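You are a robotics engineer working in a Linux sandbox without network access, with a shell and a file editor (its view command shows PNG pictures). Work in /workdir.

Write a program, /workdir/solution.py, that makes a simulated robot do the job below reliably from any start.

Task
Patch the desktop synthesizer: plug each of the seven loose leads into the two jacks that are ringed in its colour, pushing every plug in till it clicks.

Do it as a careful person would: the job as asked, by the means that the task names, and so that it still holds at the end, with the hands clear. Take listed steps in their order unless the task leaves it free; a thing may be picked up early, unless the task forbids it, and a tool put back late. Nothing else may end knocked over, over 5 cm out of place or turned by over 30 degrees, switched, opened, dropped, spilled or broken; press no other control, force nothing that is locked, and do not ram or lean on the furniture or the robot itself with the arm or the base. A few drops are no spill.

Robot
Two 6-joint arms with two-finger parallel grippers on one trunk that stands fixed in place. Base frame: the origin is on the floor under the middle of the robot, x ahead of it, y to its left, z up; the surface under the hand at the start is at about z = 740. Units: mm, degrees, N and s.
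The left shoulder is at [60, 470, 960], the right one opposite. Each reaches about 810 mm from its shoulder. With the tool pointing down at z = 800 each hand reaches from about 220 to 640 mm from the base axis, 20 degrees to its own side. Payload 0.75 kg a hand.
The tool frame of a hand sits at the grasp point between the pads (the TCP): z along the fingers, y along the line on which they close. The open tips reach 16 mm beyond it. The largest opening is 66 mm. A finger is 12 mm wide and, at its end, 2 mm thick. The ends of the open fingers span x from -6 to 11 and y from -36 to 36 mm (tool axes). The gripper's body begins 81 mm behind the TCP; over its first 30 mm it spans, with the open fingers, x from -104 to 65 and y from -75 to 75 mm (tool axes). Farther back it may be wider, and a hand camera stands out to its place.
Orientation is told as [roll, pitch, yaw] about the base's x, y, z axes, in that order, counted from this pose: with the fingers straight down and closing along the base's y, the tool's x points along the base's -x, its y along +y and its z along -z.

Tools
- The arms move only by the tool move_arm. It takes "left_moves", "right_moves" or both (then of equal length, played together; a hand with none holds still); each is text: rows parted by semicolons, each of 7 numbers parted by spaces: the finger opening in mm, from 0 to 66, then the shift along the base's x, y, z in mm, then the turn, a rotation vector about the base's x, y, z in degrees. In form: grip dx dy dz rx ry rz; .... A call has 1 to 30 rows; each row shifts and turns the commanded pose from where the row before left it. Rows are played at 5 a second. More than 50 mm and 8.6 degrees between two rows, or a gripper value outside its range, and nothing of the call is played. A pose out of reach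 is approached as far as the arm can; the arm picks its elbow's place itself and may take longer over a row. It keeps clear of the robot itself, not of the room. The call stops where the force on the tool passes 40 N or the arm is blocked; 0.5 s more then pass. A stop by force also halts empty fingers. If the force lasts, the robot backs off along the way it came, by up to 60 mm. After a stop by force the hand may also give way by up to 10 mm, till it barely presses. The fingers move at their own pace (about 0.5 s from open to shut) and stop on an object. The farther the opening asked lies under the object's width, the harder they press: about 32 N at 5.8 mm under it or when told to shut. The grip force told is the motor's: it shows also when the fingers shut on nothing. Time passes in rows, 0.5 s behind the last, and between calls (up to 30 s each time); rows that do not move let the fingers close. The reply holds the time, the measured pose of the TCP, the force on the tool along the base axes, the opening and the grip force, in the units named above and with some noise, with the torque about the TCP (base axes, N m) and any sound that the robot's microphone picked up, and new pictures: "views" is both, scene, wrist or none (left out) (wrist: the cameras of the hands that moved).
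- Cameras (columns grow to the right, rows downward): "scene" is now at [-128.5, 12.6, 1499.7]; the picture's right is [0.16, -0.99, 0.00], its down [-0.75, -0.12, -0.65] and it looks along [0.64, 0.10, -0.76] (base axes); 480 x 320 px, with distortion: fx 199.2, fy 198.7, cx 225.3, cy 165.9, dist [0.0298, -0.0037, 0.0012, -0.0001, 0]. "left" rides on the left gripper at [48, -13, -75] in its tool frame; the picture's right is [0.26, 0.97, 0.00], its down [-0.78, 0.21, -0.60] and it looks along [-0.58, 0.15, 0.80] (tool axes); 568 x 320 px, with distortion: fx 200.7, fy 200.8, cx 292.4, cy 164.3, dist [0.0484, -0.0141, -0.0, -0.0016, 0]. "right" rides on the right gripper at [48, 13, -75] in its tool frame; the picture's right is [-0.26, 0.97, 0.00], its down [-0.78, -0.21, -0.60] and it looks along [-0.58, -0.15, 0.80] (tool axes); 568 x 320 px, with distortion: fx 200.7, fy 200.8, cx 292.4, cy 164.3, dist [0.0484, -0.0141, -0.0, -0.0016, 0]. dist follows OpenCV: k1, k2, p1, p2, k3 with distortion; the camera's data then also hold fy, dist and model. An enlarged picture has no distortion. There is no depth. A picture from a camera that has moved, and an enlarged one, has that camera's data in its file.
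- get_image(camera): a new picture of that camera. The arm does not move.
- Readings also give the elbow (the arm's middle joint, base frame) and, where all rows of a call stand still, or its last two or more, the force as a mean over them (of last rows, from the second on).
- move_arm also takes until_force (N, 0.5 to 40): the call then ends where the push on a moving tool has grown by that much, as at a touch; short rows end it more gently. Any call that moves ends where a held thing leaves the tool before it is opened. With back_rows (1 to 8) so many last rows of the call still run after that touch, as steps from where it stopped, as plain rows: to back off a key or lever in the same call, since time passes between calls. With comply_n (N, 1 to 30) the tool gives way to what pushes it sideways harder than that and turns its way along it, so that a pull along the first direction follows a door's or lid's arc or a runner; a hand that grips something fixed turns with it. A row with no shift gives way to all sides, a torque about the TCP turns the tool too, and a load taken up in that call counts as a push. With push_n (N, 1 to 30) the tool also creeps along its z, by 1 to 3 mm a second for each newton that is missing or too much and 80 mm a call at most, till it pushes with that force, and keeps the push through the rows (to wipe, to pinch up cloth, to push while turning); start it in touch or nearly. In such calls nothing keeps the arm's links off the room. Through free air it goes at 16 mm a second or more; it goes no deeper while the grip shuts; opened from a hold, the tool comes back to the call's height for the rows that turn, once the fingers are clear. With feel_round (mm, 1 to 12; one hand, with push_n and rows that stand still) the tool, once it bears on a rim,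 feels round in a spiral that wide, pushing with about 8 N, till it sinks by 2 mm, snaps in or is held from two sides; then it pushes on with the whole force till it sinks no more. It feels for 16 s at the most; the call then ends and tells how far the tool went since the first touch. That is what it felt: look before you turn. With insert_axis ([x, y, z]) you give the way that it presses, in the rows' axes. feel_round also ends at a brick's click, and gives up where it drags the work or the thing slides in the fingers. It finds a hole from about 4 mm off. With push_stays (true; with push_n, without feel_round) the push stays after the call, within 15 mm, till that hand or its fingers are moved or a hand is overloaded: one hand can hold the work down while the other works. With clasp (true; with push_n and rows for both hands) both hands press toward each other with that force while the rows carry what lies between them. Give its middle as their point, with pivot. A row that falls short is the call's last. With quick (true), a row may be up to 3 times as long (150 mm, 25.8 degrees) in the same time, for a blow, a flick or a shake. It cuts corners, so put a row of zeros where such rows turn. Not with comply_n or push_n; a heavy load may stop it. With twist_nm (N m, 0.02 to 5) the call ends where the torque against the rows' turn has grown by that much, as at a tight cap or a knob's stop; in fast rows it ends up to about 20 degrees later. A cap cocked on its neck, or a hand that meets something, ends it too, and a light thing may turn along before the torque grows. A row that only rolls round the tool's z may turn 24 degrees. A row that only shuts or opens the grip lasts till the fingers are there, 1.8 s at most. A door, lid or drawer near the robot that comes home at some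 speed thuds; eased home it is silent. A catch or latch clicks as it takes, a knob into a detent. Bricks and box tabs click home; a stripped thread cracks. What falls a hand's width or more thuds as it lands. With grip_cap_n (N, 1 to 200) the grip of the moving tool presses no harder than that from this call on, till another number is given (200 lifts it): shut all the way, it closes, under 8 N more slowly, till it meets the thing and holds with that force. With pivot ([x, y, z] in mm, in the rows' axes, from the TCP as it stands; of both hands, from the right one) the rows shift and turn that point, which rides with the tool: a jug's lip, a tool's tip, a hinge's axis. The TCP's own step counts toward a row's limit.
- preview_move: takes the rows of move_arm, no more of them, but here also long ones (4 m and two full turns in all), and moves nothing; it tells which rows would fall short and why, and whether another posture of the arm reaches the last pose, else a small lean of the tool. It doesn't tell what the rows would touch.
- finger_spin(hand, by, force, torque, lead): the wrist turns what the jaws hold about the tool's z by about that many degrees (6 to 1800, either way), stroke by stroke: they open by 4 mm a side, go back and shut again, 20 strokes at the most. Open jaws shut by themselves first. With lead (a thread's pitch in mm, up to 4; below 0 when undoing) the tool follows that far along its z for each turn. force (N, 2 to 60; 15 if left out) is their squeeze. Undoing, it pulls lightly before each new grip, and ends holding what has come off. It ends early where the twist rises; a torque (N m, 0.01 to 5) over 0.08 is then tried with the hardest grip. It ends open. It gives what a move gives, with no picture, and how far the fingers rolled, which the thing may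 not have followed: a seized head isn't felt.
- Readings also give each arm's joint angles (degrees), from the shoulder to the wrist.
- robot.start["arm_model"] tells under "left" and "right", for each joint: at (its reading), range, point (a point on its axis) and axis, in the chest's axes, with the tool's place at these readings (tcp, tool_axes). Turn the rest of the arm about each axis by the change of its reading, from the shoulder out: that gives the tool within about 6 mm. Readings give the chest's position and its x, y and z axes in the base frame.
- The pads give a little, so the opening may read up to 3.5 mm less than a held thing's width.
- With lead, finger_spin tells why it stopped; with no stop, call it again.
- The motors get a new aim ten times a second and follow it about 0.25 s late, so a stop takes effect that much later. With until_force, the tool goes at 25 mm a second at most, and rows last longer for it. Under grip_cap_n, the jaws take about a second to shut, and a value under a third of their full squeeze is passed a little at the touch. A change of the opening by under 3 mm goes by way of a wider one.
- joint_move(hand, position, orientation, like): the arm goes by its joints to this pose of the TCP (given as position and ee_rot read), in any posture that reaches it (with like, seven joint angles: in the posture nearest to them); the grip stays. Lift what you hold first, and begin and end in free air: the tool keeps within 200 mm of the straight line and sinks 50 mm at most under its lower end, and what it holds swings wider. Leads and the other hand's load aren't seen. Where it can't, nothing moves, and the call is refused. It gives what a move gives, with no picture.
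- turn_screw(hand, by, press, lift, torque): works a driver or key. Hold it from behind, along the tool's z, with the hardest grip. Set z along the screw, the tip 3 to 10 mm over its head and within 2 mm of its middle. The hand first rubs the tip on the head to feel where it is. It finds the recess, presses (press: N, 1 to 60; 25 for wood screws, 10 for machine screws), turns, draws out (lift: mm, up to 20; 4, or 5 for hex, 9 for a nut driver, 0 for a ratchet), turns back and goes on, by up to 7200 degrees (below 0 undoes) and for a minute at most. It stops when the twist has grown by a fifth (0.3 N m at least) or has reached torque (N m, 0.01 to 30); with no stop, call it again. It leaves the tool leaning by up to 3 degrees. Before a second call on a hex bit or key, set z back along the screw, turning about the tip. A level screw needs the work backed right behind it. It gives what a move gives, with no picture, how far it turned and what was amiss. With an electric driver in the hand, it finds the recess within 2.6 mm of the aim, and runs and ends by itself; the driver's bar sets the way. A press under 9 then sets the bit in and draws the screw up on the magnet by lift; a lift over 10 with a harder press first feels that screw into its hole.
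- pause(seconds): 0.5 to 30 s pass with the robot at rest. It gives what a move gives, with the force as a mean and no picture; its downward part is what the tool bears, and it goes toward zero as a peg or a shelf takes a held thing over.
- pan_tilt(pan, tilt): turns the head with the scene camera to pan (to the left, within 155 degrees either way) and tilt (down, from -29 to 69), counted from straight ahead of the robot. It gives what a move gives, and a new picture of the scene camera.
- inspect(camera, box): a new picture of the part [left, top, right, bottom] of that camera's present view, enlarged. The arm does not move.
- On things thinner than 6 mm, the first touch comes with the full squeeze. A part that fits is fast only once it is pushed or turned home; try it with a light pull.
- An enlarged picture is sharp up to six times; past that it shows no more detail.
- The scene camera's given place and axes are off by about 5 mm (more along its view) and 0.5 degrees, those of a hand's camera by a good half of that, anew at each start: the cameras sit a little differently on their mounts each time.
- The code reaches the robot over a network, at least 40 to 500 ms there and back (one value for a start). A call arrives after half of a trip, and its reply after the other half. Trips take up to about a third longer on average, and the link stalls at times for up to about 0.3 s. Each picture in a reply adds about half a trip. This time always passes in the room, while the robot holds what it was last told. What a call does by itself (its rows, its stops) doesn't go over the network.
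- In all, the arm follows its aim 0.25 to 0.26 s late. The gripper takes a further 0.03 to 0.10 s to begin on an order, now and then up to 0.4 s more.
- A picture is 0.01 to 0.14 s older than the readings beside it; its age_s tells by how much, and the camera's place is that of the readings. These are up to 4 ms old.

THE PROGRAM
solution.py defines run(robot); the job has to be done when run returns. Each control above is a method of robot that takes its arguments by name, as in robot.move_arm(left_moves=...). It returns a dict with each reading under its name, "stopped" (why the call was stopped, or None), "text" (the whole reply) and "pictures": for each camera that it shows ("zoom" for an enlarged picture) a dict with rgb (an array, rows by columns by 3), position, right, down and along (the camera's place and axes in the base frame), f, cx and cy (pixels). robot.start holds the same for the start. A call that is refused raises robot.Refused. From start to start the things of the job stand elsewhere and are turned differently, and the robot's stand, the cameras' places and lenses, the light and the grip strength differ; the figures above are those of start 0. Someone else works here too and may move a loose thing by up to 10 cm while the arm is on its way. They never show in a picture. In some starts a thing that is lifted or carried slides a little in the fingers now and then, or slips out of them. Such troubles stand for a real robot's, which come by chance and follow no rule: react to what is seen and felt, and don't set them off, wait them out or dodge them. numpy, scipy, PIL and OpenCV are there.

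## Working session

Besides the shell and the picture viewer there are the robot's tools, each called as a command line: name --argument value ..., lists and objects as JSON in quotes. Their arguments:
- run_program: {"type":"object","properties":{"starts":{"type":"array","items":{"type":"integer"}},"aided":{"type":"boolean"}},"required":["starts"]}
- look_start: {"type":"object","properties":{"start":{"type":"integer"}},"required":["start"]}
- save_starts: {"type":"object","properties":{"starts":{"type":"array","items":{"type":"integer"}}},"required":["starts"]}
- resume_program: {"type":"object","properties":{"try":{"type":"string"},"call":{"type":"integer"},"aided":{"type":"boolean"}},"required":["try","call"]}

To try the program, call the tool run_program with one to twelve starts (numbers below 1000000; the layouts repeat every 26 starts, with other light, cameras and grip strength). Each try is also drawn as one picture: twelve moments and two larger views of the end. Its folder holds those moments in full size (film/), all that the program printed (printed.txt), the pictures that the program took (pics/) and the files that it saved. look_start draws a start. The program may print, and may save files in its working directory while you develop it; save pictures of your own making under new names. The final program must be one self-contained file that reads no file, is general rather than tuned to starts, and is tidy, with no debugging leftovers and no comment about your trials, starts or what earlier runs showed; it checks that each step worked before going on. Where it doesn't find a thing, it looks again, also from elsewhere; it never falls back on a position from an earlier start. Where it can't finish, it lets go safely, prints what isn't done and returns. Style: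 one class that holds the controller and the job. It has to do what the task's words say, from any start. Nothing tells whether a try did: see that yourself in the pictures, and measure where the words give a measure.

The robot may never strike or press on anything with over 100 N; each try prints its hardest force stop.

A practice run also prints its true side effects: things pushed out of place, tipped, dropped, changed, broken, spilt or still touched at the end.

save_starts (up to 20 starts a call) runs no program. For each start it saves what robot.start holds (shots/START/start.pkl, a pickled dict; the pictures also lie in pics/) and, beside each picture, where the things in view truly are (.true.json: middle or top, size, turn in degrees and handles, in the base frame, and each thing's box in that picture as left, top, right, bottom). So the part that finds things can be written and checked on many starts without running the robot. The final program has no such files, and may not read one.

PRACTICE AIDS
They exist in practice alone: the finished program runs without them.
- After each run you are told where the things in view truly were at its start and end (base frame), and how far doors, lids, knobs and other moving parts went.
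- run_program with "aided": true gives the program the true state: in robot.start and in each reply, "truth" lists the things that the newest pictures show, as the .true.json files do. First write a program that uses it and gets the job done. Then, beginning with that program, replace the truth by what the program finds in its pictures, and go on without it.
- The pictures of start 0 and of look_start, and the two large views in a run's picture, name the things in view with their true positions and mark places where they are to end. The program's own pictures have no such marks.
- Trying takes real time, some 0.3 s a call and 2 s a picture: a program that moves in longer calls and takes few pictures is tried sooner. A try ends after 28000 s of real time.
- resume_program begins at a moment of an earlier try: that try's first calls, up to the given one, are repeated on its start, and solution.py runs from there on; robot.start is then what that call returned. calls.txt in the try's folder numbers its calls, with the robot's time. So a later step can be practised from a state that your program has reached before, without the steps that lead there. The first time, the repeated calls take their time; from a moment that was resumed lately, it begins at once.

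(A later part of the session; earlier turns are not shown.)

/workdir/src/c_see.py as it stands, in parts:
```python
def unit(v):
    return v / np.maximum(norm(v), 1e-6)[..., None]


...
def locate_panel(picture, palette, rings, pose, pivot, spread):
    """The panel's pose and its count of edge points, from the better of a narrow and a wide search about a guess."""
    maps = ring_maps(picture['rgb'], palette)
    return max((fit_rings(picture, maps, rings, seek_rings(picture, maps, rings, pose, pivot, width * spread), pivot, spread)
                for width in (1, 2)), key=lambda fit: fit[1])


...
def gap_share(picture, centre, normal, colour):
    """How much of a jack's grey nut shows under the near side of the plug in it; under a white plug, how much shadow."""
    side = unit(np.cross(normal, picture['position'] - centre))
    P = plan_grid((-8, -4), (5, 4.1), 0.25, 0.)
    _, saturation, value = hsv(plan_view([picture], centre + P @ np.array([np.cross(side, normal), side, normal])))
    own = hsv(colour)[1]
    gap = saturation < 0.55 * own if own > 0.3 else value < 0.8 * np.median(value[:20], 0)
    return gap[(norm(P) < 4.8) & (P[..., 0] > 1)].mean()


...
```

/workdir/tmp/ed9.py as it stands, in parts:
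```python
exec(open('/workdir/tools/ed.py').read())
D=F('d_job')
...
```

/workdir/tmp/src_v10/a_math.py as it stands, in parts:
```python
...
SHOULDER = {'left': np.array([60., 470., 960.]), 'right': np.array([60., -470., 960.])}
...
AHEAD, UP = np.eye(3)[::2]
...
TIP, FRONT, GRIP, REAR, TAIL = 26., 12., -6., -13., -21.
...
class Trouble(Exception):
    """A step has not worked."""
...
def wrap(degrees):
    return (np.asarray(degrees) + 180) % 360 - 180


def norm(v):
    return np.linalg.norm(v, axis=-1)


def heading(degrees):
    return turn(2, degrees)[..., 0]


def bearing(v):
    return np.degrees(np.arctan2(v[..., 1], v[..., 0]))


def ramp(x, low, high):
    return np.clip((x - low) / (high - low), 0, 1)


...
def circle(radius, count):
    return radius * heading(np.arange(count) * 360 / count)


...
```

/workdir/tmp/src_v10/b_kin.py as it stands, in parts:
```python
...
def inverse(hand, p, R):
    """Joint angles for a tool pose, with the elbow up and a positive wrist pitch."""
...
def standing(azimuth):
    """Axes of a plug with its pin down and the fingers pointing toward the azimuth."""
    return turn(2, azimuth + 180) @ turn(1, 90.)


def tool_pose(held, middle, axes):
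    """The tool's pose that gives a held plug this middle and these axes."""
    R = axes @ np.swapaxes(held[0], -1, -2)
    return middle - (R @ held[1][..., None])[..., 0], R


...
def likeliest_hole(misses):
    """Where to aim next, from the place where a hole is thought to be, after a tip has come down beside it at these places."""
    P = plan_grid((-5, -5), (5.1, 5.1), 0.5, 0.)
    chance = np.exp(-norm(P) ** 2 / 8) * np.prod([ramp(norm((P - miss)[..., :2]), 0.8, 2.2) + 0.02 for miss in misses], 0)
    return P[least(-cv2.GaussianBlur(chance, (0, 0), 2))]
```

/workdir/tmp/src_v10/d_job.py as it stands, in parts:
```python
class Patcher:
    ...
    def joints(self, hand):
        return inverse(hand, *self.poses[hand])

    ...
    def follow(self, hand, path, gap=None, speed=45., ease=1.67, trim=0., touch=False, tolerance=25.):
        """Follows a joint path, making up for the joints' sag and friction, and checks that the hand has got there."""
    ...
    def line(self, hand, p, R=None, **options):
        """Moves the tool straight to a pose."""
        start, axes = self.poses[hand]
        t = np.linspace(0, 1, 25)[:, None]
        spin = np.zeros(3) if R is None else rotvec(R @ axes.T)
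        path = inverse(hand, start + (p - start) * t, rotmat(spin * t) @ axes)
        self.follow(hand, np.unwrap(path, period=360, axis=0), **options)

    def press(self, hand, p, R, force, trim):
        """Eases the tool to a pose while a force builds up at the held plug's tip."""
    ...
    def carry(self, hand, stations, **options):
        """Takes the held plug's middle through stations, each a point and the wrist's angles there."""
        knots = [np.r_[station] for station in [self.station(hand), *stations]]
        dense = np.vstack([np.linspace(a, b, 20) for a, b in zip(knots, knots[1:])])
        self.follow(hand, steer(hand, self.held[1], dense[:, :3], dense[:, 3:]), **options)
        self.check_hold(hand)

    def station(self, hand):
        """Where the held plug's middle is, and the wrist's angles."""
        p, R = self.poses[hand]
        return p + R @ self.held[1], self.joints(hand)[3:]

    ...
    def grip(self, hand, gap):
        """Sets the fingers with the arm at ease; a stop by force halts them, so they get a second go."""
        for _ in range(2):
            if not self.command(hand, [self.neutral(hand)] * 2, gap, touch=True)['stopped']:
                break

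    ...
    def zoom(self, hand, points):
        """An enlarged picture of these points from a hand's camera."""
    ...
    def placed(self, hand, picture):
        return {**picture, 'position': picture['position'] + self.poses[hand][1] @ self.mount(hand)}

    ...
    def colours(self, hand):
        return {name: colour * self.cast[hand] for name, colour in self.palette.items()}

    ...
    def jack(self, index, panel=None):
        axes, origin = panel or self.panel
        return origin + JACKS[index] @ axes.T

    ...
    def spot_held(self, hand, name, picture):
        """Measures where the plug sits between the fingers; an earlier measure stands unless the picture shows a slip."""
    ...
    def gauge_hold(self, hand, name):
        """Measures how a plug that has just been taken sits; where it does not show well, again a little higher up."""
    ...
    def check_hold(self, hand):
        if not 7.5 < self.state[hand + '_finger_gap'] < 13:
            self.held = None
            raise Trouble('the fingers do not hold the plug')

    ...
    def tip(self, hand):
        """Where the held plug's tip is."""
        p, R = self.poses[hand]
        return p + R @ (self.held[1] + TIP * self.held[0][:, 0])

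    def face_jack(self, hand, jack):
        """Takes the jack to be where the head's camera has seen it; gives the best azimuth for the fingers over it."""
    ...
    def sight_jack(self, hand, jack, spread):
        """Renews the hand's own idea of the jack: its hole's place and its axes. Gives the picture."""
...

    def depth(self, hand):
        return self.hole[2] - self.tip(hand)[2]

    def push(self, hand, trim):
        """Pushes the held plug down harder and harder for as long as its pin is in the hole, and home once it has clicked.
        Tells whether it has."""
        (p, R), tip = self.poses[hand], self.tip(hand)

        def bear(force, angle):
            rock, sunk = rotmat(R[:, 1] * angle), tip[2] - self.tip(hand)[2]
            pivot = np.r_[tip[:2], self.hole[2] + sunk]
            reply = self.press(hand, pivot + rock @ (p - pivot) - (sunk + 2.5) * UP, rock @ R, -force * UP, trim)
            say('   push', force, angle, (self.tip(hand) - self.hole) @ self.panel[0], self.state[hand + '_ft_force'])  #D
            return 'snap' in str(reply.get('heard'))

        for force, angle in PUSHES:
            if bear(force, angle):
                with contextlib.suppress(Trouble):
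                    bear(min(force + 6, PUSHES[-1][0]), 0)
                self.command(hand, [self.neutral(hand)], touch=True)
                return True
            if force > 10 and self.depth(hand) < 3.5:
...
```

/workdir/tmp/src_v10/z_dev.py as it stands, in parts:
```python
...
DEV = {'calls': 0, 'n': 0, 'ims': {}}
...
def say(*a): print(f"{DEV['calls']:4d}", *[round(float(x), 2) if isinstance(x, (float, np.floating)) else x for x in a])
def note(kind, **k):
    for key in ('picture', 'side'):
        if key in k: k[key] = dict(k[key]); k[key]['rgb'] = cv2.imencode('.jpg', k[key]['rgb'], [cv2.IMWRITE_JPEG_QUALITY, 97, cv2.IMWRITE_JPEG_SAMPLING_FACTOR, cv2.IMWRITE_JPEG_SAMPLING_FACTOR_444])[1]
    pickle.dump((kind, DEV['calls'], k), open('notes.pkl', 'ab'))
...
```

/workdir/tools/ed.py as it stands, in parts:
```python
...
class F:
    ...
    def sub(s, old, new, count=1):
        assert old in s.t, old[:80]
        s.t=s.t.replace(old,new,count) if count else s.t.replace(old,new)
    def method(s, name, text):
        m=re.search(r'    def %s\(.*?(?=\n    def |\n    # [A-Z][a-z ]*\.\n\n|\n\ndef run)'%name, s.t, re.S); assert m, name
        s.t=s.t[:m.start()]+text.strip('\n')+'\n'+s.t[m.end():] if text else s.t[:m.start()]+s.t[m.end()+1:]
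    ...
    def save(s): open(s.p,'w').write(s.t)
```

```bash
cd /workdir && cat src/a_math.py src/z_dev.py; cat exp/e36.py; cat tools/exp.sh; cat mk.py
```

```text
import collections
import contextlib
import itertools

import cv2
import numpy as np
from scipy.optimize import least_squares
from scipy.spatial.transform import Rotation

# The robot.
HANDS = ('left', 'right')
SHOULDER = {'left': np.array([60., 470., 960.]), 'right': np.array([60., -470., 960.])}
JOINT_SIGNS = {'left': np.array([-1, 1, 1, -1, 1, -1]), 'right': np.ones(6)}
TOOL_DOWN = np.diag([-1., 1., -1.])
UPPER_ARM, UPPER_ARM_ANGLE = np.hypot(300, 59.55), np.degrees(np.arctan2(59.55, 300))
FOREARM, HAND_LENGTH = 300., 199.7
FRICTION = np.array([0.33, 0.56, 0.42, 0.04, 0.08, 0.2])  # degrees that a moving joint trails its command
TRIM = np.array([0.6, 0.8, 0.8, 3., 1., 3.])  # and by how much that may vary
STIFFNESS = np.array([75., 255., 215., 16., 70., 10.])  # N m per radian
STAND_FRONT, STAND_TOP = 195., 835.
TABLE = 740.
AHEAD, UP = np.eye(3)[::2]
WORKSPACE = np.array([[200., -730.], [690., 590.]])

# The synthesizer, about the middle of its jacks: x toward the knobs, y to the left.
PANEL_HEIGHT = 43.
CASE = np.array([[-49., -155., -PANEL_HEIGHT], [79., 155., 0.]])
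JACKS = np.array([[-21. + 42 * row, 120. - 30 * col, 0.] for row in (0, 1) for col in range(9)])
RING = 12.
HUES = {'red': 2, 'orange': 25, 'yellow': 50, 'green': 128, 'blue': 222, 'purple': 278}
LEADS = (*HUES, 'white')
BOUNCE_HUE = 4.  # light thrown back by the wood shifts warm colours this far toward red

# A plug, along its axis from the middle of its body.
TIP, FRONT, GRIP, REAR, TAIL = 26., 12., -6., -13., -21.
PLUG_RADIUS, PIN_RADIUS, TIP_RADIUS = 5.2, 1.6, 0.8
HEXAGON = np.array([(0, 6 * np.cos(a), 6 * np.sin(a)) for a in np.radians(np.arange(0, 360, 60))])
# Its outline: place along the axis, radius, share of the radius to the side, and which end (0 for the flanks).
OUTLINE = np.array([(along, radius, side, 0) for side in (-1, 1) for along, radius in
                    [(a, 5.75) for a in np.linspace(-11, 10, 8)] + [(-16, 3.5), (-18, 3.2), (-20, 2.9), (-24, 1.8)]]
                   + [(FRONT, 5.6, side, 1) for side in np.linspace(-0.7, 0.7, 8)]
                   + [(REAR, 5.6, side, -1) for side in (-0.9, -0.8, 0.8, 0.9)])
HANG_HEIGHT = TABLE + 455  # with one plug held this high, the other hangs well clear of the table
HANG_SPAN, LAID_SPAN = 320., 275.  # how far the hand draws a hanging lead out, and how far apart its plugs then are
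SLACK = 210.  # a lying plug is dragged till it is this near to its mate's jack

# Ways to take a lying plug: tilt toward its pin, roll of the hand, lean about its axis, and skew that shutting takes out.
# The first two tilts, with the first roll, are fit for plugging in.
GRASPS = np.stack(np.meshgrid((40., 35., 25., 15., 0., -15., -25., -35.), (180., 0.), (0., -12., 12.),
                              (0., -12., 12., -24., 24.), indexing='ij'), -1)
TURNS = (*range(-165, 181, 15), -97, -83, 83, 97)  # of a plug that is set down, from the synthesizer's x
AZIMUTHS = np.arange(-100, 101, 5.)  # of the fingers over the panel
PUSHES = ((7, 0), (11, 0), (15, 0), (20, 0), (20, 5), (20, -5), (26, 0), (30, 0))  # force, and angle to rock a plug that jams
HOPELESS = 40.  # a plan that costs more is not tried

Plug = collections.namedtuple('Plug', 'middle yaw')
Plan = collections.namedtuple('Plan', 'cost hand plug grasp jack place laying hang', defaults=(None,) * 7)


class Trouble(Exception):
    """A step has not worked."""


def turn(axis, degrees):
    """Rotation matrices about the x (0), y (1) or z (2) axis."""
    a = np.radians(degrees)
    R = np.zeros(np.shape(a) + (3, 3))
    i, j = (axis + 1) % 3, (axis + 2) % 3
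    R[..., axis, axis] = 1
    R[..., i, i] = R[..., j, j] = np.cos(a)
    R[..., j, i] = np.sin(a)
    R[..., i, j] = -np.sin(a)
    return R


def rotvec(R):
    return np.degrees(Rotation.from_matrix(R).as_rotvec())


def rotmat(vector):
    return Rotation.from_rotvec(np.radians(vector)).as_matrix()


def wrap(degrees):
    return (np.asarray(degrees) + 180) % 360 - 180


def norm(v):
    return np.linalg.norm(v, axis=-1)


def heading(degrees):
    return turn(2, degrees)[..., 0]


def bearing(v):
    return np.degrees(np.arctan2(v[..., 1], v[..., 0]))


def ramp(x, low, high):
    return np.clip((x - low) / (high - low), 0, 1)


def excess(x, limit, scale):
    return (np.maximum(x - limit, 0) / scale) ** 2


def least(costs):
    return np.unravel_index(costs.argmin(), costs.shape)


def circle(radius, count):
    return radius * heading(np.arange(count) * 360 / count)


def camera_axes(picture):
    u, _, v = np.linalg.svd(np.array([picture['right'], picture['down'], picture['along']], float).T)
    return u @ v


def pixels(picture, Q):
    """Pixel coordinates of points given in the camera's frame."""
    depth = np.maximum(Q[..., 2], 1)
    x, y = Q[..., 0] / depth, Q[..., 1] / depth
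    if 'dist' in picture:
        k1, k2, p1, p2, k3 = picture['dist']
        r = np.minimum(x * x + y * y, 3.2)
        g = 1 + r * (k1 + r * (k2 + r * k3))
        x, y = x * g + 2 * p1 * x * y + p2 * (r + 2 * x * x), y * g + p1 * (r + 2 * y * y) + 2 * p2 * x * y
    return np.stack([picture['cx'] + picture['f'] * x, picture['cy'] + picture.get('fy', picture['f']) * y], -1)


def project(picture, P):
    return pixels(picture, (P - picture['position']) @ camera_axes(picture))


def in_view(picture, uv):
    return ((uv >= 0) & (uv <= np.array(picture['rgb'].shape[1::-1]) - 1)).all(-1)


def sample(image, uv):
    """Bilinear values of an image at pixel coordinates; zero outside."""
    flat = uv.reshape(-1, uv.shape[-2], 2).astype(np.float32)
    return cv2.remap(image, flat, None, cv2.INTER_LINEAR).reshape(uv.shape[:-1] + image.shape[2:])


def plan_grid(low, high, step, z):
    """Points of a level plane, rows along x and columns along y."""
    X, Y = np.meshgrid(np.arange(low[0], high[0], step), np.arange(low[1], high[1], step), indexing='ij')
    return np.stack([X, Y, np.full_like(X, z)], -1)


def plan_view(pictures, P):
    """What the pictures show at these points; later pictures cover earlier ones."""
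    view = np.zeros(P.shape, np.float32)
    for picture in pictures:
        uv = project(picture, P)
        seen = in_view(picture, uv)
        view[seen] = sample(picture['rgb'], uv)[seen]
    return view


def overhead(pictures, centre, half):
    """A picture as from straight above, made of what the pictures show in the level plane round a centre."""
    P = plan_grid(centre - half, centre + half, 0.5, centre[2])
    return {'rgb': plan_view(pictures, P), 'position': P[0, 0] + 1000 * UP, 'f': 2000., 'cx': 0., 'cy': 0.,
            'right': (0, 1, 0), 'down': (1, 0, 0), 'along': (0, 0, -1)}


import sys, pickle, base64, time
np.set_printoptions(precision=1, suppress=True, linewidth=220, legacy='1.25')
WHY = {}
DEV = {'calls': 0, 'n': 0, 'ims': {}}
class Counted:
    def __init__(s, robot):
        s._r = robot; DEV['robot'] = s; DEV['out'] = sys.stdout; sys.stdout = open('out.txt', 'w', buffering=1); DEV['calls'] = BASE; DEV['time'] = 0; DEV['t0'] = time.time()
    def __getattr__(s, k):
        v = getattr(s._r, k)
        if k in ('start', 'Refused'): return v
        def f(**a):
            DEV['calls'] += 1; r = v(**a); DEV['time'] = r.get('time', DEV['time'])
            if r.get('heard'): say('   heard', r['heard'], k)
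            for t in r.get('truth') or []:
                m = t.get('centre')
                if m is not None and 'plug' in str(t.get('name')) and 788 < m[2] < 797.5:
                    key = next((q for q in DEV.setdefault('z', {}) if q[0] == t['name'] and abs(q[1] - m[0]) + abs(q[2] - m[1]) < 22), (t['name'], round(m[0]), round(m[1])))
                    if DEV['z'].get(key) != (m[2], t.get('foot_top_z')): DEV['z'][key] = m[2], t.get('foot_top_z'); say('   TRUE', k, key, m, t.get('foot_top_z'), t.get('tilt'))
            for p in (r.get('pictures') or {}).values(): p['call'] = DEV['calls']
            return r
        return f
def say(*a): print(f"{DEV['calls']:4d}", *[round(float(x), 2) if isinstance(x, (float, np.floating)) else x for x in a])
def note(kind, **k):
    for key in ('picture', 'side'):
        if key in k: k[key] = dict(k[key]); k[key]['rgb'] = cv2.imencode('.jpg', k[key]['rgb'], [cv2.IMWRITE_JPEG_QUALITY, 97, cv2.IMWRITE_JPEG_SAMPLING_FACTOR, cv2.IMWRITE_JPEG_SAMPLING_FACTOR_444])[1]
    pickle.dump((kind, DEV['calls'], k), open('notes.pkl', 'ab'))
def dots(picture, P, colour):
    im = DEV['ims'].setdefault(picture['call'], picture['rgb'][:, :, ::-1].copy())
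    for old in list(DEV['ims'])[:-4]: del DEV['ims'][old]
    for u, v in project(picture, P):
        if abs(u) + abs(v) < 9000: cv2.circle(im, (int(u * 4), int(v * 4)), 4, colour, -1, cv2.LINE_AA, 2)
    cv2.imwrite(f"v{picture['call']:04d}.jpg", im)
def draw(picture, middle, axes):
    dots(picture, np.vstack([plug_rim(picture['position'], middle[None], axes[None, :, 0], np.zeros(1), 0)[0][0], middle + TIP * axes[:, 0]]), (255, 255, 0))
def draw_edges(picture, middle, axes):
    dots(picture, middle + plug_edges((picture['position'] - middle) @ axes)[0][::2] @ axes.T, (255, 255, 0))
def draw_rings(picture, panel):
    dots(picture, (JACKS[:, None] + circle(RING, 8)).reshape(-1, 3) @ panel[0].T + panel[1], (255, 0, 255))
def draw_plan(pictures, low, high):
    cv2.imwrite(f"s{DEV['calls']:04d}.jpg", plan_view(pictures, plan_grid(low, high + 90 * np.array([1, 0]), 1., TABLE + 5))[::-1, ::-1, ::-1].astype(np.uint8))
def peek(tag):
    if PEEK: cv2.imwrite(f"p{DEV['calls'] + 1:04d}.jpg", DEV['robot'].inspect(camera='scene', box=[105, 70, 345, 230])['pictures']['zoom']['rgb'][:, :, ::-1]); say('  peek', tag)
KEYS = ('panel', 'rings', 'palette', 'offset', 'seated', 'first_seen', 'sightings', 'cast', 'names', 'eye', 'lens')
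def keep(job, name):
    say(f"== {name} t={DEV['time']} real={time.time() - DEV['t0']:.0f} seated={sorted(job.seated)}")
    pickle.dump({**{k: getattr(job, k) for k in KEYS}, 'lens': {h: {**job.lens[h], 'rgb': np.zeros((320, 568, 0))} for h in HANDS}}, open(f"state{DEV['calls']:04d}.pkl", 'wb'))
def show(p):
    f = lambda q: q and f'({q.middle[0]:.0f},{q.middle[1]:.0f})@{wrap(q.yaw):.0f}'
    say(' PLAN', p.cost, p.hand, f(p.plug), p.grasp, 'jack', p.jack, *(['via', f(p.place), p.laying, 'HANG' * int(p.hang)] if p.place else []), '|', WHY.get(p.cost)); WHY.clear()
def restore(job):
    if RESUME: job.__dict__.update(pickle.loads(base64.b64decode(RESUME)))
    return bool(RESUME)
def finish():
    lines = open('out.txt').read().split('\n'); sys.stdout = DEV['out']
    print('\n'.join([l[:110] for l in lines if l and not l[:4].strip().isdigit()] + [l for l in lines if '== end' in l]))

def truth(reply, only):
    return [(t['centre'], t.get('foot_top_z'), t.get('tilt'), t.get('yaw')) for t in reply.get('truth') or [] if 'plug' in str(t.get('name')) and norm(np.array(t['centre'][:2]) - only[:2]) < 22]

class Exp(Patcher):
    def regrip(self, hand, jack):
        def around(distance):
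            p, R = tool_pose(self.held, self.hole + FRONT * UP, self.socket[0] @ standing(azimuth))
            return p + distance * unit(UP - R[:, 2]), R
        self.busy, self.held, self.facets = hand, holding(*GRASPS[0, 0, 0, 0, :2]), None
        azimuth = self.face_jack(hand, jack)
        self.come_over(hand, *around(110))
        for distance, spread in ((75, (12., 3.)), (35, (3., 1.))):
            self.line(hand, *around(distance), gap=18., speed=25., tolerance=14.)
            self.sight_jack(hand, jack, spread)
        self.line(hand, *around(0), speed=12., tolerance=10.)
        self.grip(hand, 0.)
        self.check_hold(hand)

    def cure(self, hand, jack, steps):
        (p, R), pivot = self.poses[hand], self.tip(hand)
        say('  before', truth(self.state, self.jack(jack)))
        y = unit(R[:, 1] * [1, 1, 0]); x = np.cross(y, UP)
        for force, a, b, c in steps:
            rock = rotmat(x * a + y * b + UP * c)
            r = self.press(hand, pivot + rock @ (p - pivot), rock @ R, -force * UP, 0.)
            say('   cure', force, a, b, c, self.tip(hand) - pivot, rotvec(self.poses[hand][1] @ R.T), self.state[hand + '_ft_force'], truth(r, self.jack(jack)))
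        self.command(hand, [self.neutral(hand)], touch=True)
        self.grip(hand, 17.)
        say('  after', truth(self.state, self.jack(jack)))
        self.shot(hand, jack)

    def shot(self, hand, jack):
        pic = self.zoom(hand, self.hole + circle(20, 8))
        cv2.imwrite(f'c{DEV["calls"]:04d}.jpg', pic['rgb'][::-1, ::-1, ::-1])

    def plug_in(self, hand, name, jack):
        Patcher.plug_in(self, hand, name, jack)
        self.cure(hand, jack, STEPS[0])

    def run(self):
        self.prepare()
        self.track_panel()
        self.advance('green')
        for jack, steps in zip((13,), STEPS[1:]):
            hand = 'left'
            say('== regrip', jack, hand)
            try:
                self.regrip(hand, jack)
                self.cure(hand, jack, steps)
            except Trouble as t:
                say('trouble', t)
            self.withdraw()

CYCLE = [(0, 0, 0, 0), (22, 0, 0, 0)] * 4 + [(0, 0, 0, 0)]
TWIST = [(0, 0, 0, 0), (14, 0, 0, 0), (14, 0, 0, 15), (14, 0, 0, -15), (14, 0, 0, 15), (14, 0, 0, -15), (14, 0, 0, 0), (0, 0, 0, 0)]
WOBBLE = [(0, 0, 0, 0), (14, 0, 0, 0)] + [(14, 5, 0, 0), (14, 0, 5, 0), (14, -5, 0, 0), (14, 0, -5, 0)] * 2 + [(14, 0, 0, 0), (0, 0, 0, 0)]
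STEPS = CYCLE + TWIST + WOBBLE, TWIST + WOBBLE + CYCLE

def run(robot):
    robot = Counted(robot)
    Exp(robot).run()
    finish()
#!/bin/bash
# exp.sh file : solution.py = dev build + override of Patcher.run
f=$1; shift
./mk.py "$@" && cat $f >> solution.py
#!/usr/bin/env python3
"""mk.py [final] [limit=N] [peek=1] [resume=runs/xxx:call]"""
import sys,base64,re
a=dict(x.split('=') if '=' in x else (x,1) for x in sys.argv[1:])
src=''.join(open(f'/workdir/src/{f}.py').read() for f in ('a_math','b_kin','c_see','d_job'))
if 'final' in a:
    src=''.join(l for l in src.splitlines(True) if not l.rstrip().endswith('#D'))
else:
    res,base='',0
    if 'resume' in a:
        d,c=a['resume'].split(':'); base=int(c); res=base64.b64encode(open(f'{d}/state{base:04d}.pkl','rb').read()).decode()
    src+=open('/workdir/src/z_dev.py').read()+f"FORCE={a.get('force','')!r}\nLIMIT={a.get('limit',7)}\nPEEK={a.get('peek',0)}\nBASE={base}\nRESUME={res!r}\n"
open('/workdir/solution.py','w').write(src); compile(src,'solution.py','exec')
```

```bash
cd /workdir && cat src/b_kin.py && grep -h "EMPTY \[[0-9]" runs/041*/out.txt | head; grep -c EMPTY runs/041*/out.txt; cat tools/ed.py; cat tools/t_seat4.py
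```

```text
def forward(hand, q):
    """Tool position and axes for joint angles (waist, shoulder, elbow, forearm roll, pitch, roll)."""
    R = turn(2, q[..., 0])
    p = SHOULDER[hand] + (R @ turn(1, q[..., 1] + UPPER_ARM_ANGLE))[..., 2] * UPPER_ARM
    R = R @ turn(1, q[..., 1] + q[..., 2])
    p = p + R[..., 2] * FOREARM
    R = R @ wrist_axes(q[..., 3:])
    return p + R[..., 2] * HAND_LENGTH, R


def wrist_axes(wrist):
    return turn(2, wrist[..., 0]) @ turn(1, wrist[..., 1]) @ turn(2, wrist[..., 2])


def arm_angles(hand, position, point, elbow):
    """Waist, shoulder and elbow that bring a point of the forearm's frame nearest to a position, within the elbow's range."""
    w = position - SHOULDER[hand]
    radius = np.sqrt(np.maximum(norm(w[..., :2]) ** 2 - point[..., 1] ** 2, 1))
    length = np.hypot(point[..., 0], point[..., 2])
    bend = np.arccos(np.clip((radius ** 2 + w[..., 2] ** 2 - UPPER_ARM ** 2 - length ** 2) / (2 * UPPER_ARM * length), -1, 1))
    offset = np.arctan2(point[..., 0], point[..., 2]) - np.radians(UPPER_ARM_ANGLE)
    bend = np.clip(bend - offset, *np.radians(elbow)) + offset
    lean = np.arctan2(radius, w[..., 2]) - np.arctan2(length * np.sin(bend), UPPER_ARM + length * np.cos(bend))
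    return np.stack([bearing(w) - np.degrees(np.arctan2(point[..., 1], radius)), np.degrees(lean) - UPPER_ARM_ANGLE,
                     np.degrees(bend - offset)], -1)


def inverse(hand, p, R):
    """Joint angles for a tool pose, with the elbow up and a positive wrist pitch."""
    arm = arm_angles(hand, p - R[..., 2] * HAND_LENGTH, UP * FOREARM, (0., 180.))
    M = np.swapaxes(turn(2, arm[..., 0]) @ turn(1, arm[..., 1] + arm[..., 2]), -1, -2) @ R
    wrist = [bearing(M[..., 2]), np.degrees(np.arccos(np.clip(M[..., 2, 2], -1, 1))),
             np.degrees(np.arctan2(M[..., 2, 1], -M[..., 2, 0]))]
    return np.concatenate([arm, np.stack(wrist, -1)], -1)


def steer(hand, point, position, wrist):
    """Joint angles that bring a point of the tool as near to a position as they can with the wrist's angles given."""
    offset = UP * FOREARM + (wrist_axes(wrist) @ (UP * HAND_LENGTH + point)[..., None])[..., 0]
    return np.concatenate([arm_angles(hand, position, offset, (24., 158.)), wrist], -1)


def outward(hand, point, radius):
    """The point, moved out to this distance from the shoulder if it is nearer, so that the gripper can rise past that."""
    away = (point - SHOULDER[hand]) * [1, 1, 0]
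    return point + unit(away) * max(radius - norm(away), 0)


def dangling(hand, point, height, wrist):
    """The place this high over a point, and wrist angles that hold a lead there: at about the yaw of the given ones, with the
    fingers as far down as the arm's reach allows, so that the cable cannot wind round them."""
    position = np.r_[point[:2], height]
    return position, (0, np.interp(norm(position - SHOULDER[hand]), (530, 720), (100, 40)), np.clip(wrist[2] + 0.7 * wrist[0], -150, 150))


def sag(q):
    """What has to be added to joint angles so that the soft joints come to rest there."""
    forearm = turn(1, q[1] + q[2])
    moment = np.cross(UP, (forearm @ wrist_axes(q[3:]))[:, 2])
    upper, lower = np.sin(np.radians(q[1] + UPPER_ARM_ANGLE)), forearm[0, 2]
    return -np.array([0, 0.25 * upper + 0.85 * lower + 0.27 * moment[1], 0.66 * lower,
                      moment @ forearm[:, 2], 0.32 * moment @ (forearm @ turn(2, q[3]))[:, 1], 0])


def strain(q):
    """Cost of a posture: it rises toward the joints' ends and the straight wrist, and is infinite past them."""
    parts = np.stack([ramp(q[..., 1], 60, 68.5), ramp(q[..., 2], 55, 34), ramp(q[..., 2], 150, 165),
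                      ramp(abs(q[..., 3]), 145, 165), ramp(q[..., 4], 27, 13), ramp(q[..., 4], 100, 118),
                      ramp(abs(q[..., 5]), 150, 166)])
    return np.where(parts.max(0) < 1, (parts ** 2).sum(0), np.inf)


def tool_axes(azimuth, tilt, roll, lean=0.):
    """Fingers tilted from straight down toward the azimuth; at roll 0 the hand camera is underneath."""
    return turn(2, azimuth) @ turn(0, lean) @ turn(1, 180 - np.asarray(tilt)) @ turn(2, roll)


def grip_point(R):
    """Where a lying plug's axis crosses the pads when the fingertips touch the table with these axes."""
    rise = R[..., 2, 0]
    return np.stack([3.6 - 3.3 * rise, 0 * rise, 11 + 1.3 * abs(rise)], -1)


def holding(tilt, roll):
    """A plug's axes and middle in tool axes, once it is picked up with this tilt and roll."""
    R = tool_axes(0., tilt, roll)
    return np.swapaxes(R, -1, -2), grip_point(R) - GRIP * R[..., 0, :]


def lying(yaw, lean=0.):
    return turn(2, yaw) @ turn(0, lean)


def standing(azimuth):
    """Axes of a plug with its pin down and the fingers pointing toward the azimuth."""
    return turn(2, azimuth + 180) @ turn(1, 90.)


def tool_pose(held, middle, axes):
    """The tool's pose that gives a held plug this middle and these axes."""
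    R = axes @ np.swapaxes(held[0], -1, -2)
    return middle - (R @ held[1][..., None])[..., 0], R


def grasp_pose(plug, grasp):
    """The tool's pose with the open fingers round a lying plug; for many of both, the plugs run along the first axis."""
    tilt, roll, lean, skew = np.moveaxis(grasp, -1, 0)
    yaw = np.reshape(plug.yaw, np.shape(plug.yaw) + (1,) * tilt.ndim)
    middle = plug.middle.reshape(yaw.shape + (3,)) + GRIP * (heading(yaw) - heading(yaw + skew))
    return tool_pose(holding(tilt, roll), middle, lying(yaw + skew, lean))


def finger_points(gap):
    """Corners of both fingers' cross-sections from the tip back, in tool axes."""
    sections = (((-1.3, 8.5), 1.2, 16), ((-4.6, 10.5), 6, 6), ((-8, 12.5), 11.3, -5), ((-14, 17), 14, -16),
                ((-21, 22), 18, -28), ((-28, 28), 22, -42), ((-18, 18), 22, -70))
    return np.array([[(x, side * (gap / 2 + y), z) for xs, thickness, z in sections for x in xs for y in (0, thickness)]
                     for side in (-1, 1)])


def hand_points(gap):
    """Points on the outline of the fingers, the gripper, its cameras and the wrist, in tool axes."""
    bar = [(x, y, z) for x in (-16, 16) for z in (-76, -100) for y in range(-75, 76, 25)]
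    body = [(x, y, z) for y in (-21, 0, 21) for x, z in ((-104, -95), (-106, -112), (-82, -102), (-60, -108), (-80, -135),
                                                          (48, -72), (65, -81), (60, -100), (-30, -150), (30, -150))]
    corners = finger_points(gap).reshape(2, -1, 2, 2, 3)
    return np.vstack([corners.reshape(-1, 3), (corners[:, 1:] + corners[:, :-1]).mean(3).reshape(-1, 3) / 2, bar, body])


def box_distance(P, axes, origin, low, high):
    """How far points lie outside a box; negative inside it."""
    Q = (P - origin) @ axes
    outside = np.maximum(low - Q, Q - high)
    return norm(np.maximum(outside, 0)) + np.minimum(outside.max(-1), 0)


def crowding(p, R, gap, boxes):
    """Cost of the hand's nearness to the table and to boxes in a row of tool poses."""
    points = hand_points(gap)
    P = p[:, None] + points @ np.swapaxes(R, -1, -2)
    room = np.where(points[:, 2] < -20, P[..., 2] - TABLE, np.inf)
    for box in boxes:
        room = np.minimum(room, box_distance(P, *box))
    margin = 2 + 0.06 * norm(points - [4, 0, 16])
    return (np.maximum(10 - (room - margin).min(-1), 0) / 7) ** 3


def paced(hand, path, speed, ease):
    """Rows along a dense joint path, at most speed mm apart, that gather and lose speed over about ease rows."""
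    p, R = forward(hand, path)
    steps = np.max([norm(np.diff(p, axis=0)) / speed, norm(rotvec(R[1:] @ np.swapaxes(R[:-1], 1, 2))) / 8,
                    abs(np.diff(path, axis=0)).max(1) / 11], 0)
    done = np.r_[0, np.cumsum(steps + 1e-9)]
    k = np.arange(int(np.ceil(done[-1] + 0.65 * ease)))
    share = np.minimum(np.minimum(k + 1, 0.5 + 0.75 * k[::-1]) / ease, 1)
    marks = np.cumsum(share) / share.sum() * done[-1]
    return np.stack([np.interp(marks, done, joint) for joint in path.T], -1)


def likeliest_hole(misses):
    """Where to aim next, from the place where a hole is thought to be, after a tip has come down beside it at these places."""
    P = plan_grid((-5, -5), (5.1, 5.1), 0.5, 0.)
    chance = np.exp(-norm(P) ** 2 / 8) * np.prod([ramp(norm((P - miss)[..., :2]), 0.8, 2.2) + 0.02 for miss in misses], 0)
    return P[least(-cv2.GaussianBlur(chance, (0, 0), 2))]
runs/041_start152/out.txt:18
runs/041_start153/out.txt:19
runs/041_start154/out.txt:17
runs/041_start155/out.txt:23
runs/041_start156/out.txt:16
runs/041_start157/out.txt:17
runs/041_start158/out.txt:18
runs/041_start159/out.txt:18
runs/041_start160/out.txt:23
runs/041_start161/out.txt:18
runs/041_start162/out.txt:19
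runs/041_start163/out.txt:19
import re
class F:
    def __init__(s, name): s.p=f'/workdir/src/{name}.py'; s.t=open(s.p).read()
    def sub(s, old, new, count=1):
        assert old in s.t, old[:80]
        s.t=s.t.replace(old,new,count) if count else s.t.replace(old,new)
    def method(s, name, text):
        m=re.search(r'    def %s\(.*?(?=\n    def |\n    # [A-Z][a-z ]*\.\n\n|\n\ndef run)'%name, s.t, re.S); assert m, name
        s.t=s.t[:m.start()]+text.strip('\n')+'\n'+s.t[m.end():] if text else s.t[:m.start()]+s.t[m.end()+1:]
    def func(s, name, text):
        m=re.search(r'^def %s\(.*?(?=\n\ndef |\Z)'%name, s.t, re.S|re.M); assert m, name
        s.t=s.t[:m.start()]+text.strip('\n')+'\n'+s.t[m.end():] if text else s.t[:m.start()]+s.t[m.end()+2:]
    def save(s): open(s.p,'w').write(s.t)
exec(open('/workdir/tools/lib.py').read())
S=[s for f in sorted(glob.glob('/workdir/tmp/seats_*.pkl')) for s in pickle.load(open(f,'rb'))]
r=sorted([(-gap_share(k['picture'],k['fit'][1]+JACKS[k['jack']]@k['fit'][0].T,k['fit'][0][:,2],k['palette'][k['name']]),k['run'][-3:],k['jack']) for k in S])
print(' '.join(f'{b}:{c}={-a:.2f}' for a,b,c in r[:32]))
print({k['name']:round(float(hsv(k['palette'][k['name']])[1]),2) for k in S}, max(hsv(k['palette']['white'])[1] for k in S), min(hsv(k['palette']['purple'])[1] for k in S))
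```

```bash
cd /workdir && cat > tmp/ed42.py <<'EOF'
exec(open('/workdir/tools/ed.py').read())
C=F('c_see'); C.sub("if own > 0.3 else","if own > 0.37 else"); C.save()
D=F('d_job')
D.method('depth','''
    def depth(self, hand):
        return self.hole[2] - self.tip(hand)[2]

    def hover(self, axes, offset):
        """The tool's pose that gives the held plug these axes, with its tip this far from the hole."""
        return tool_pose(self.held, self.hole + offset - TIP * axes[:, 0], axes)

    def descend(self, hand, name, jack, axes, glide, aside, heights):
        """Takes a last look at plug and jack, and glides the tip down through these heights. Gives the joints' trim."""
        self.line(hand, *self.hover(axes, 14 * glide), speed=20., tolerance=14.)
        self.line(hand, *self.hover(axes, 9 * glide), tolerance=10.)
        self.check_hold(hand)
        self.spot_held(hand, name, self.sight_jack(hand, jack, (3., 1.)))
        if norm(self.tip(hand) - self.hole) > 28:
            raise Trouble('the plug does not get over its jack')
        for height in heights:
            trim = self.trim(hand)
            self.line(hand, *self.hover(axes, aside + (height + 0.8) * glide - 0.8 * UP), trim=trim)
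        return trim
''')
D.method('plug_in','''
    def seat(self, hand, name, jack, axes, glide):
        """Glides the held plug's tip into the hole and pushes it in till it clicks; each miss tells where to try next."""
        across, aside = unit(np.cross(UP, glide)), np.zeros(3)
        misses, drifts, jams = [], [0.], 0
        while len(misses) < 6 and jams < 2:
            if self.push(hand, self.descend(hand, name, jack, axes, glide, aside, (5, 2, -1.5))):
                return self.seated.add(jack)
            picture = self.sight_jack(hand, jack, (2.5, 1.))
            depth = self.depth(hand)
            if depth < 6:  # the tip rests beside the hole, which tells how far along the line of sight it truly is
                sight = unit(self.tip(hand) - picture['position'])
                slide = np.clip(depth / (sight @ self.socket[0][:, 2]), -3, 3) * sight
                drifts.append((self.tip(hand) - self.hole - aside) @ across)
                self.held = self.held[0], self.held[1] + slide @ self.poses[hand][1]
                misses = [miss + slide for miss in misses] + [self.tip(hand) - self.hole]
                aside = likeliest_hole(misses) - np.clip(np.mean(drifts), -2, 2) * across
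                say('   MISS slide', slide @ sight, 'at', misses[-1], 'next', aside)  #D
            else:
                jams += 1
                say('   JAM', depth)  #D
            p, R = self.poses[hand]
            self.line(hand, p + UP * (depth + 10), R, speed=8.)
        raise Trouble('the plug has not clicked in')

    def rests_on_cable(self, hand, name, jack):
        """Lets go of a plug that has clicked, and tells whether a cable under its shoulder keeps it off the jack's nut."""
        self.grip(hand, 17.)
        picture = self.placed(hand, self.zoom(hand, np.vstack([self.hole + circle(30, 8), self.hole + 30 * UP])))
        note('seat', picture=picture, hand=hand, jack=jack, name=name, panel=self.socket, palette=self.colours(hand), rings=self.rings, pose=self.poses[hand], held=self.held, facets=self.facets)  #D
        self.socket, count = locate_panel(picture, self.colours(hand), self.rings, self.socket, self.hole, np.repeat((3., 1.), 3))
        self.hole = self.jack(jack, self.socket)
        share = gap_share(picture, self.hole, self.socket[0][:, 2], self.colours(hand)[name])  #D
        say('   SEAT', name, jack, 'share', share, 'count', count, 'PINCH' * int(share > 0.2), (self.tip(hand) - self.hole) @ self.socket[0])  #D
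        if REDO and not DEV.get(('redo', jack)): DEV['redo', jack] = 1; return True  #D
        return count > 0 and gap_share(picture, self.hole, self.socket[0][:, 2], self.colours(hand)[name]) > 0.2

    def pull_out(self, hand, jack):
        """Shuts the fingers on the plug in a jack and pulls harder and harder till it is out."""
        self.grip(hand, 0.)
        self.check_hold(hand)
        (p, R), popped = self.poses[hand], self.popped
        for force in (12, 17, 22, 27, 32):
            self.press(hand, np.r_[p[:2], self.poses[hand][0][2] + 2], R, force * UP, 0.)
            say('   pull', force, self.poses[hand][0] - p, self.state[hand + '_ft_force'])  #D
            if self.depth(hand) < 4:
                self.seated.remove(jack)
                self.popped = popped
                return self.line(hand, p + 30 * UP, R, speed=20.)
        self.held = None
        raise Trouble('the plug does not come out')

    def sweep(self, hand, name, jack, axes, glide, radius):
        """Draws the held plug's tip over the panel in a spiral from the hole outward, which pushes cables away."""
        trim = self.descend(hand, name, jack, axes, glide, 0., (5, 2))
        t = np.linspace(0, 1, 81)
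        spiral = radius * ramp(t, 0, 0.65)[:, None] * heading(bearing(glide) + 720 * t) + (1 - 2 * ramp(t, 0.15, 0.35))[:, None] * UP
        path = np.vstack([self.joints(hand), inverse(hand, *self.hover(axes, spiral))])
        if PEEK:  #D
            for k in range(0, 80, 8):  #D
                self.follow(hand, path[k:k + 10], speed=3., trim=trim, tolerance=12.)  #D
                say('   sweep', spiral[k + 8], self.tip(hand) - self.hole - spiral[k + 8], self.state[hand + '_ft_force'])  #D
                if k % 16 == 8: cv2.imwrite(f'c{DEV["calls"]:04d}.jpg', self.zoom(hand, self.hole + circle(25, 8))['rgb'][::-1, ::-1, ::-1])  #D
            return  #D
        self.follow(hand, path, speed=3., trim=trim, tolerance=12.)

    def plug_in(self, hand, name, jack):
        """Stands the held plug over the jack and seats it; if it has caught a cable under it, anew once that is swept away."""
        self.gauge_hold(hand, name)
        azimuth = self.face_jack(hand, jack)
        axes = self.panel[0] @ standing(azimuth)
        radial = bearing(self.hole - SHOULDER[hand])
        oblique = wrap(bearing(-axes[:, 2]) - radial)
        glide = UP - 0.9 * heading(radial + np.copysign(np.clip(abs(oblique), 25, 65), oblique))
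        (start, now), goal = self.station(hand), self.hole + (42 + TIP) * UP + 65 * axes[:, 2]
        wrist = inverse(hand, *self.hover(axes, 36 * glide))[3:]
        self.carry(hand, [(start + 30 * UP, now), (start + (goal - start) * [0.15, 0.15, 1], now + 0.1 * (wrist - now)), (goal, wrist)],
                   speed=35., tolerance=18.)
        self.sight_jack(hand, jack, (12., 3.))
        axes = self.socket[0] @ standing(azimuth)
        say('   azimuth', azimuth, 'oblique', oblique, 'glide', glide)  #D
        self.line(hand, *self.hover(axes, 36 * glide), speed=20., tolerance=14.)
        self.seat(hand, name, jack, axes, glide)
        for radius in (9., 11., 13.):
            if not self.rests_on_cable(hand, name, jack):
                break
            self.pull_out(hand, jack)
            self.sweep(hand, name, jack, axes, glide, radius)
            self.seat(hand, name, jack, axes, glide)
        else: self.rests_on_cable(hand, name, jack)  #D
''')
D.sub('''        self.grip(hand, 0.)
        self.check_hold(hand)
        p, R = self.poses[hand]
        for force in (12, 17, 22, 27, 32):
            self.press(hand, np.r_[p[:2], self.poses[hand][0][2] + 2], R, force * UP, 0.)
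            say('   pull', force, self.poses[hand][0] - p, self.state[hand + '_ft_force'])  #D
            if self.depth(hand) < 4:
                self.seated.remove(jack)
                return self.line(hand, p + 60 * UP, R, speed=20.)
        self.held = None
        raise Trouble('the plug does not come out')
''','''        self.pull_out(hand, jack)
''')
D.save()
EOF
python3 tmp/ed42.py && sed -i 's/PEEK={a.get(.peek.,0)}\\n/PEEK={a.get("peek",0)}\\nREDO={a.get("redo",0)}\\n/' mk.py && cat mk.py | tail -4
```

```text
    if 'resume' in a:
        d,c=a['resume'].split(':'); base=int(c); res=base64.b64encode(open(f'{d}/state{base:04d}.pkl','rb').read()).decode()
    src+=open('/workdir/src/z_dev.py').read()+f"FORCE={a.get('force','')!r}\nLIMIT={a.get('limit',7)}\nPEEK={a.get("peek",0)}\nREDO={a.get("redo",0)}\nBASE={base}\nRESUME={res!r}\n"
open('/workdir/solution.py','w').write(src); compile(src,'solution.py','exec')
```

```bash
cd /workdir && sed -i "s/{a.get(\"peek\",0)}/{a.get('peek',0)}/; s/{a.get(\"redo\",0)}/{a.get('redo',0)}/" mk.py && ./mk.py limit=1 peek=1 redo=1 && tail -7 solution.py | cut -c1-80
```

```text
    print('\n'.join([l[:110] for l in lines if l and not l[:4].strip().isdigit()
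FORCE=''
LIMIT=1
PEEK=1
REDO=1
BASE=0
RESUME=''
```

run_program --starts '[152,153,154,156]'

```text
start 152: the program ran to its end; ended at 475 s after 396 calls; force stops 0; side effects: none; picture: runs/042_start152/film.png
truly, at the start (base frame, mm): red bay lead middle [382.0, -404.0, 744.0]; red jack plug middle [311.0, -460.0, 745.0], turned 168.0 degrees; red jack plug middle [294.0, -423.0, 745.0], turned -179.0 degrees; yellow bay lead middle [383.0, 381.0, 749.0]; yellow jack plug middle [471.0, 364.0, 745.0], turned -58.0 degrees; yellow jack plug middle [455.0, 328.0, 745.0], turned -55.0 degrees; green bay lead middle [379.0, -167.0, 743.0]; green jack plug middle [298.0, -206.0, 745.0], turned 175.0 degrees; green jack plug middle [289.0, -167.0, 745.0], turned 179.0 degrees; blue bay lead middle [271.0, -46.0, 744.0]; blue jack plug middle [251.0, 42.0, 745.0], turned 52.0 degrees; blue jack plug middle [291.0, 42.0, 745.0], turned 65.0 degrees; purple bay lead middle [308.0, 282.0, 743.0]; purple jack plug middle [398.0, 276.0, 745.0], turned -39.0 degrees; purple jack plug middle [386.0, 237.0, 745.0], turned -27.0 degrees; orange bay lead middle [363.0, 418.0, 750.0]
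truly, at the end (base frame, mm): red bay lead middle [382.0, -404.0, 744.0]; red jack plug middle [311.0, -460.0, 745.0], turned 168.0 degrees; red jack plug middle [294.0, -423.0, 745.0], turned -179.0 degrees; yellow bay lead middle [383.0, 381.0, 749.0]; yellow jack plug middle [471.0, 364.0, 745.0], turned -58.0 degrees; yellow jack plug middle [455.0, 328.0, 745.0], turned -55.0 degrees; green bay lead middle [379.0, -167.0, 743.0]; green jack plug middle [298.0, -206.0, 745.0], turned 175.0 degrees; green jack plug middle [289.0, -167.0, 745.0], turned 179.0 degrees; blue bay lead middle [408.0, 34.0, 820.0]; purple bay lead middle [308.0, 282.0, 743.0]; purple jack plug middle [398.0, 276.0, 745.0], turned -39.0 degrees; purple jack plug middle [386.0, 237.0, 745.0], turned -28.0 degrees; orange bay lead middle [363.0, 418.0, 750.0]; orange jack plug middle [452.0, 418.0, 745.0], turned -18.0 degrees; white bay lead middle [486.0, -177.0, 743.0]
blue lead: the plug has not clicked in
blue lead: the plug has not clicked in
All seven leads are plugged in.
 396 == end t=474.1 real=927 seated=[3, 14]

start 153: the program ran to its end; ended at 224 s after 190 calls; force stops 0; side effects: none; picture: runs/042_start153/film.png
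truly, at the start (base frame, mm): red bay lead middle [453.0, -446.0, 744.0]; red jack plug middle [368.0, -475.0, 745.0], turned 149.0 degrees; red jack plug middle [363.0, -435.0, 745.0], turned 162.0 degrees; yellow bay lead middle [247.0, 344.0, 748.0]; yellow jack plug middle [336.0, 358.0, 745.0], turned -42.0 degrees; yellow jack plug middle [332.0, 318.0, 745.0], turned -47.0 degrees; green bay lead middle [442.0, -262.0, 750.0]; green jack plug middle [354.0, -282.0, 745.0], turned 147.0 degrees; green jack plug middle [356.0, -242.0, 745.0], turned 148.0 degrees; blue bay lead middle [267.0, -79.0, 744.0]; blue jack plug middle [256.0, 10.0, 745.0], turned 46.0 degrees; blue jack plug middle [296.0, 6.0, 745.0], turned 60.0 degrees; purple bay lead middle [385.0, 285.0, 743.0]; purple jack plug middle [473.0, 303.0, 745.0], turned -24.0 degrees; purple jack plug middle [473.0, 263.0, 745.0], turned -10.0 degrees; orange bay lead middle [287.0, 468.0, 751.0]
truly, at the end (base frame, mm): red bay lead middle [453.0, -446.0, 744.0]; red jack plug middle [368.0, -475.0, 745.0], turned 149.0 degrees; red jack plug middle [363.0, -435.0, 745.0], turned 162.0 degrees; yellow bay lead middle [247.0, 344.0, 748.0]; yellow jack plug middle [336.0, 358.0, 745.0], turned -42.0 degrees; yellow jack plug middle [332.0, 318.0, 745.0], turned -47.0 degrees; green bay lead middle [442.0, -262.0, 750.0]; green jack plug middle [355.0, -282.0, 745.0], turned 141.0 degrees; green jack plug middle [356.0, -242.0, 745.0], turned 148.0 degrees; blue bay lead middle [400.0, 1.0, 807.0]; blue jack plug middle [370.0, 7.0, 792.0], turned -120.0 degrees; blue jack plug middle [417.0, -49.0, 791.0], turned 47.0 degrees; purple bay lead middle [385.0, 285.0, 743.0]; purple jack plug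 middle [473.0, 303.0, 745.0], turned -24.0 degrees; purple jack plug middle [473.0, 263.0, 745.0], turned -10.0 degrees; orange bay lead middle [287.0, 468.0, 751.0]
All seven leads are plugged in.
 190 == end t=222.5 real=475 seated=[3, 14]

start 154: the program ran to its end; ended at 281 s after 235 calls; force stops 0; side effects: none; picture: runs/042_start154/film.png
truly, at the start (base frame, mm): red bay lead middle [473.0, -414.0, 744.0]; red jack plug middle [383.0, -420.0, 745.0], turned 134.0 degrees; red jack plug middle [390.0, -381.0, 745.0], turned 147.0 degrees; yellow bay lead middle [451.0, 386.0, 750.0]; yellow jack plug middle [540.0, 388.0, 745.0], turned -18.0 degrees; green bay lead middle [412.0, -178.0, 750.0]; green jack plug middle [324.0, -195.0, 745.0], turned 145.0 degrees; green jack plug middle [326.0, -155.0, 745.0], turned 146.0 degrees; blue bay lead middle [319.0, -33.0, 744.0]; blue jack plug middle [321.0, 56.0, 745.0], turned 38.0 degrees; blue jack plug middle [360.0, 46.0, 745.0], turned 51.0 degrees; purple bay lead middle [370.0, 269.0, 743.0]; purple jack plug middle [436.0, 329.0, 745.0], turned 7.0 degrees; purple jack plug middle [456.0, 295.0, 745.0], turned 20.0 degrees; orange bay lead middle [299.0, 500.0, 749.0]; orange jack plug middle [385.0, 476.0, 745.0], turned -61.0 degrees
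truly, at the end (base frame, mm): red bay lead middle [473.0, -414.0, 744.0]; red jack plug middle [383.0, -420.0, 745.0], turned 134.0 degrees; red jack plug middle [390.0, -381.0, 745.0], turned 147.0 degrees; yellow bay lead middle [451.0, 386.0, 750.0]; yellow jack plug middle [540.0, 388.0, 745.0], turned -18.0 degrees; green bay lead middle [412.0, -178.0, 750.0]; green jack plug middle [324.0, -195.0, 745.0], turned 145.0 degrees; green jack plug middle [326.0, -155.0, 745.0], turned 146.0 degrees; blue bay lead middle [445.0, 80.0, 807.0]; blue jack plug middle [480.0, 68.0, 792.0], turned -39.0 degrees; blue jack plug middle [442.0, 131.0, 792.0], turned 136.0 degrees; purple bay lead middle [370.0, 269.0, 743.0]; purple jack plug middle [436.0, 329.0, 745.0], turned 7.0 degrees; purple jack plug middle [456.0, 295.0, 745.0], turned 20.0 degrees; orange bay lead middle [299.0, 500.0, 749.0]; orange jack plug middle [385.0, 476.0, 745.0], turned -61.0 degrees
All seven leads are plugged in.
 235 == end t=279.0 real=572 seated=[3, 14]

start 156: the program ran to its end; ended at 263 s after 206 calls; force stops 0; side effects: none; picture: runs/042_start156/film.png
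truly, at the start (base frame, mm): red bay lead middle [565.0, -430.0, 743.0]; red jack plug middle [489.0, -483.0, 745.0], turned -162.0 degrees; red jack plug middle [479.0, -442.0, 745.0], turned -123.0 degrees; yellow bay lead middle [266.0, 320.0, 727.0]; yellow jack plug middle [347.0, 301.0, 745.0], turned -32.0 degrees; yellow jack plug middle [330.0, 264.0, 745.0], turned 157.0 degrees; green bay lead middle [554.0, -202.0, 743.0]; green jack plug middle [482.0, -256.0, 745.0], turned -172.0 degrees; green jack plug middle [466.0, -219.0, 745.0], turned -166.0 degrees; blue bay lead middle [296.0, -128.0, 744.0]; blue jack plug middle [310.0, -40.0, 745.0], turned 30.0 degrees; blue jack plug middle [347.0, -54.0, 745.0], turned 44.0 degrees; purple bay lead middle [440.0, 190.0, 743.0]; purple jack plug middle [510.0, 245.0, 745.0], turned 2.0 degrees; purple jack plug middle [527.0, 209.0, 745.0], turned 14.0 degrees; orange bay lead middle [300.0, 429.0, 749.0]
truly, at the end (base frame, mm): red bay lead middle [565.0, -430.0, 743.0]; red jack plug middle [489.0, -483.0, 745.0], turned -162.0 degrees; red jack plug middle [479.0, -442.0, 745.0], turned -123.0 degrees; yellow bay lead middle [266.0, 320.0, 727.0]; yellow jack plug middle [347.0, 301.0, 745.0], turned -32.0 degrees; yellow jack plug middle [330.0, 264.0, 745.0], turned 157.0 degrees; green bay lead middle [554.0, -202.0, 743.0]; green jack plug middle [482.0, -256.0, 745.0], turned -172.0 degrees; green jack plug middle [466.0, -219.0, 745.0], turned -166.0 degrees; blue bay lead middle [458.0, 15.0, 811.0]; blue jack plug middle [420.0, 23.0, 792.0], turned -131.0 degrees; blue jack plug middle [469.0, -32.0, 792.0], turned 44.0 degrees; purple bay lead middle [440.0, 190.0, 743.0]; purple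 jack plug middle [510.0, 245.0, 745.0], turned 2.0 degrees; purple jack plug middle [527.0, 209.0, 745.0], turned 14.0 degrees; orange bay lead middle [300.0, 429.0, 749.0]
All seven leads are plugged in.
 206 == end t=260.9 real=540 seated=[3, 14]
```

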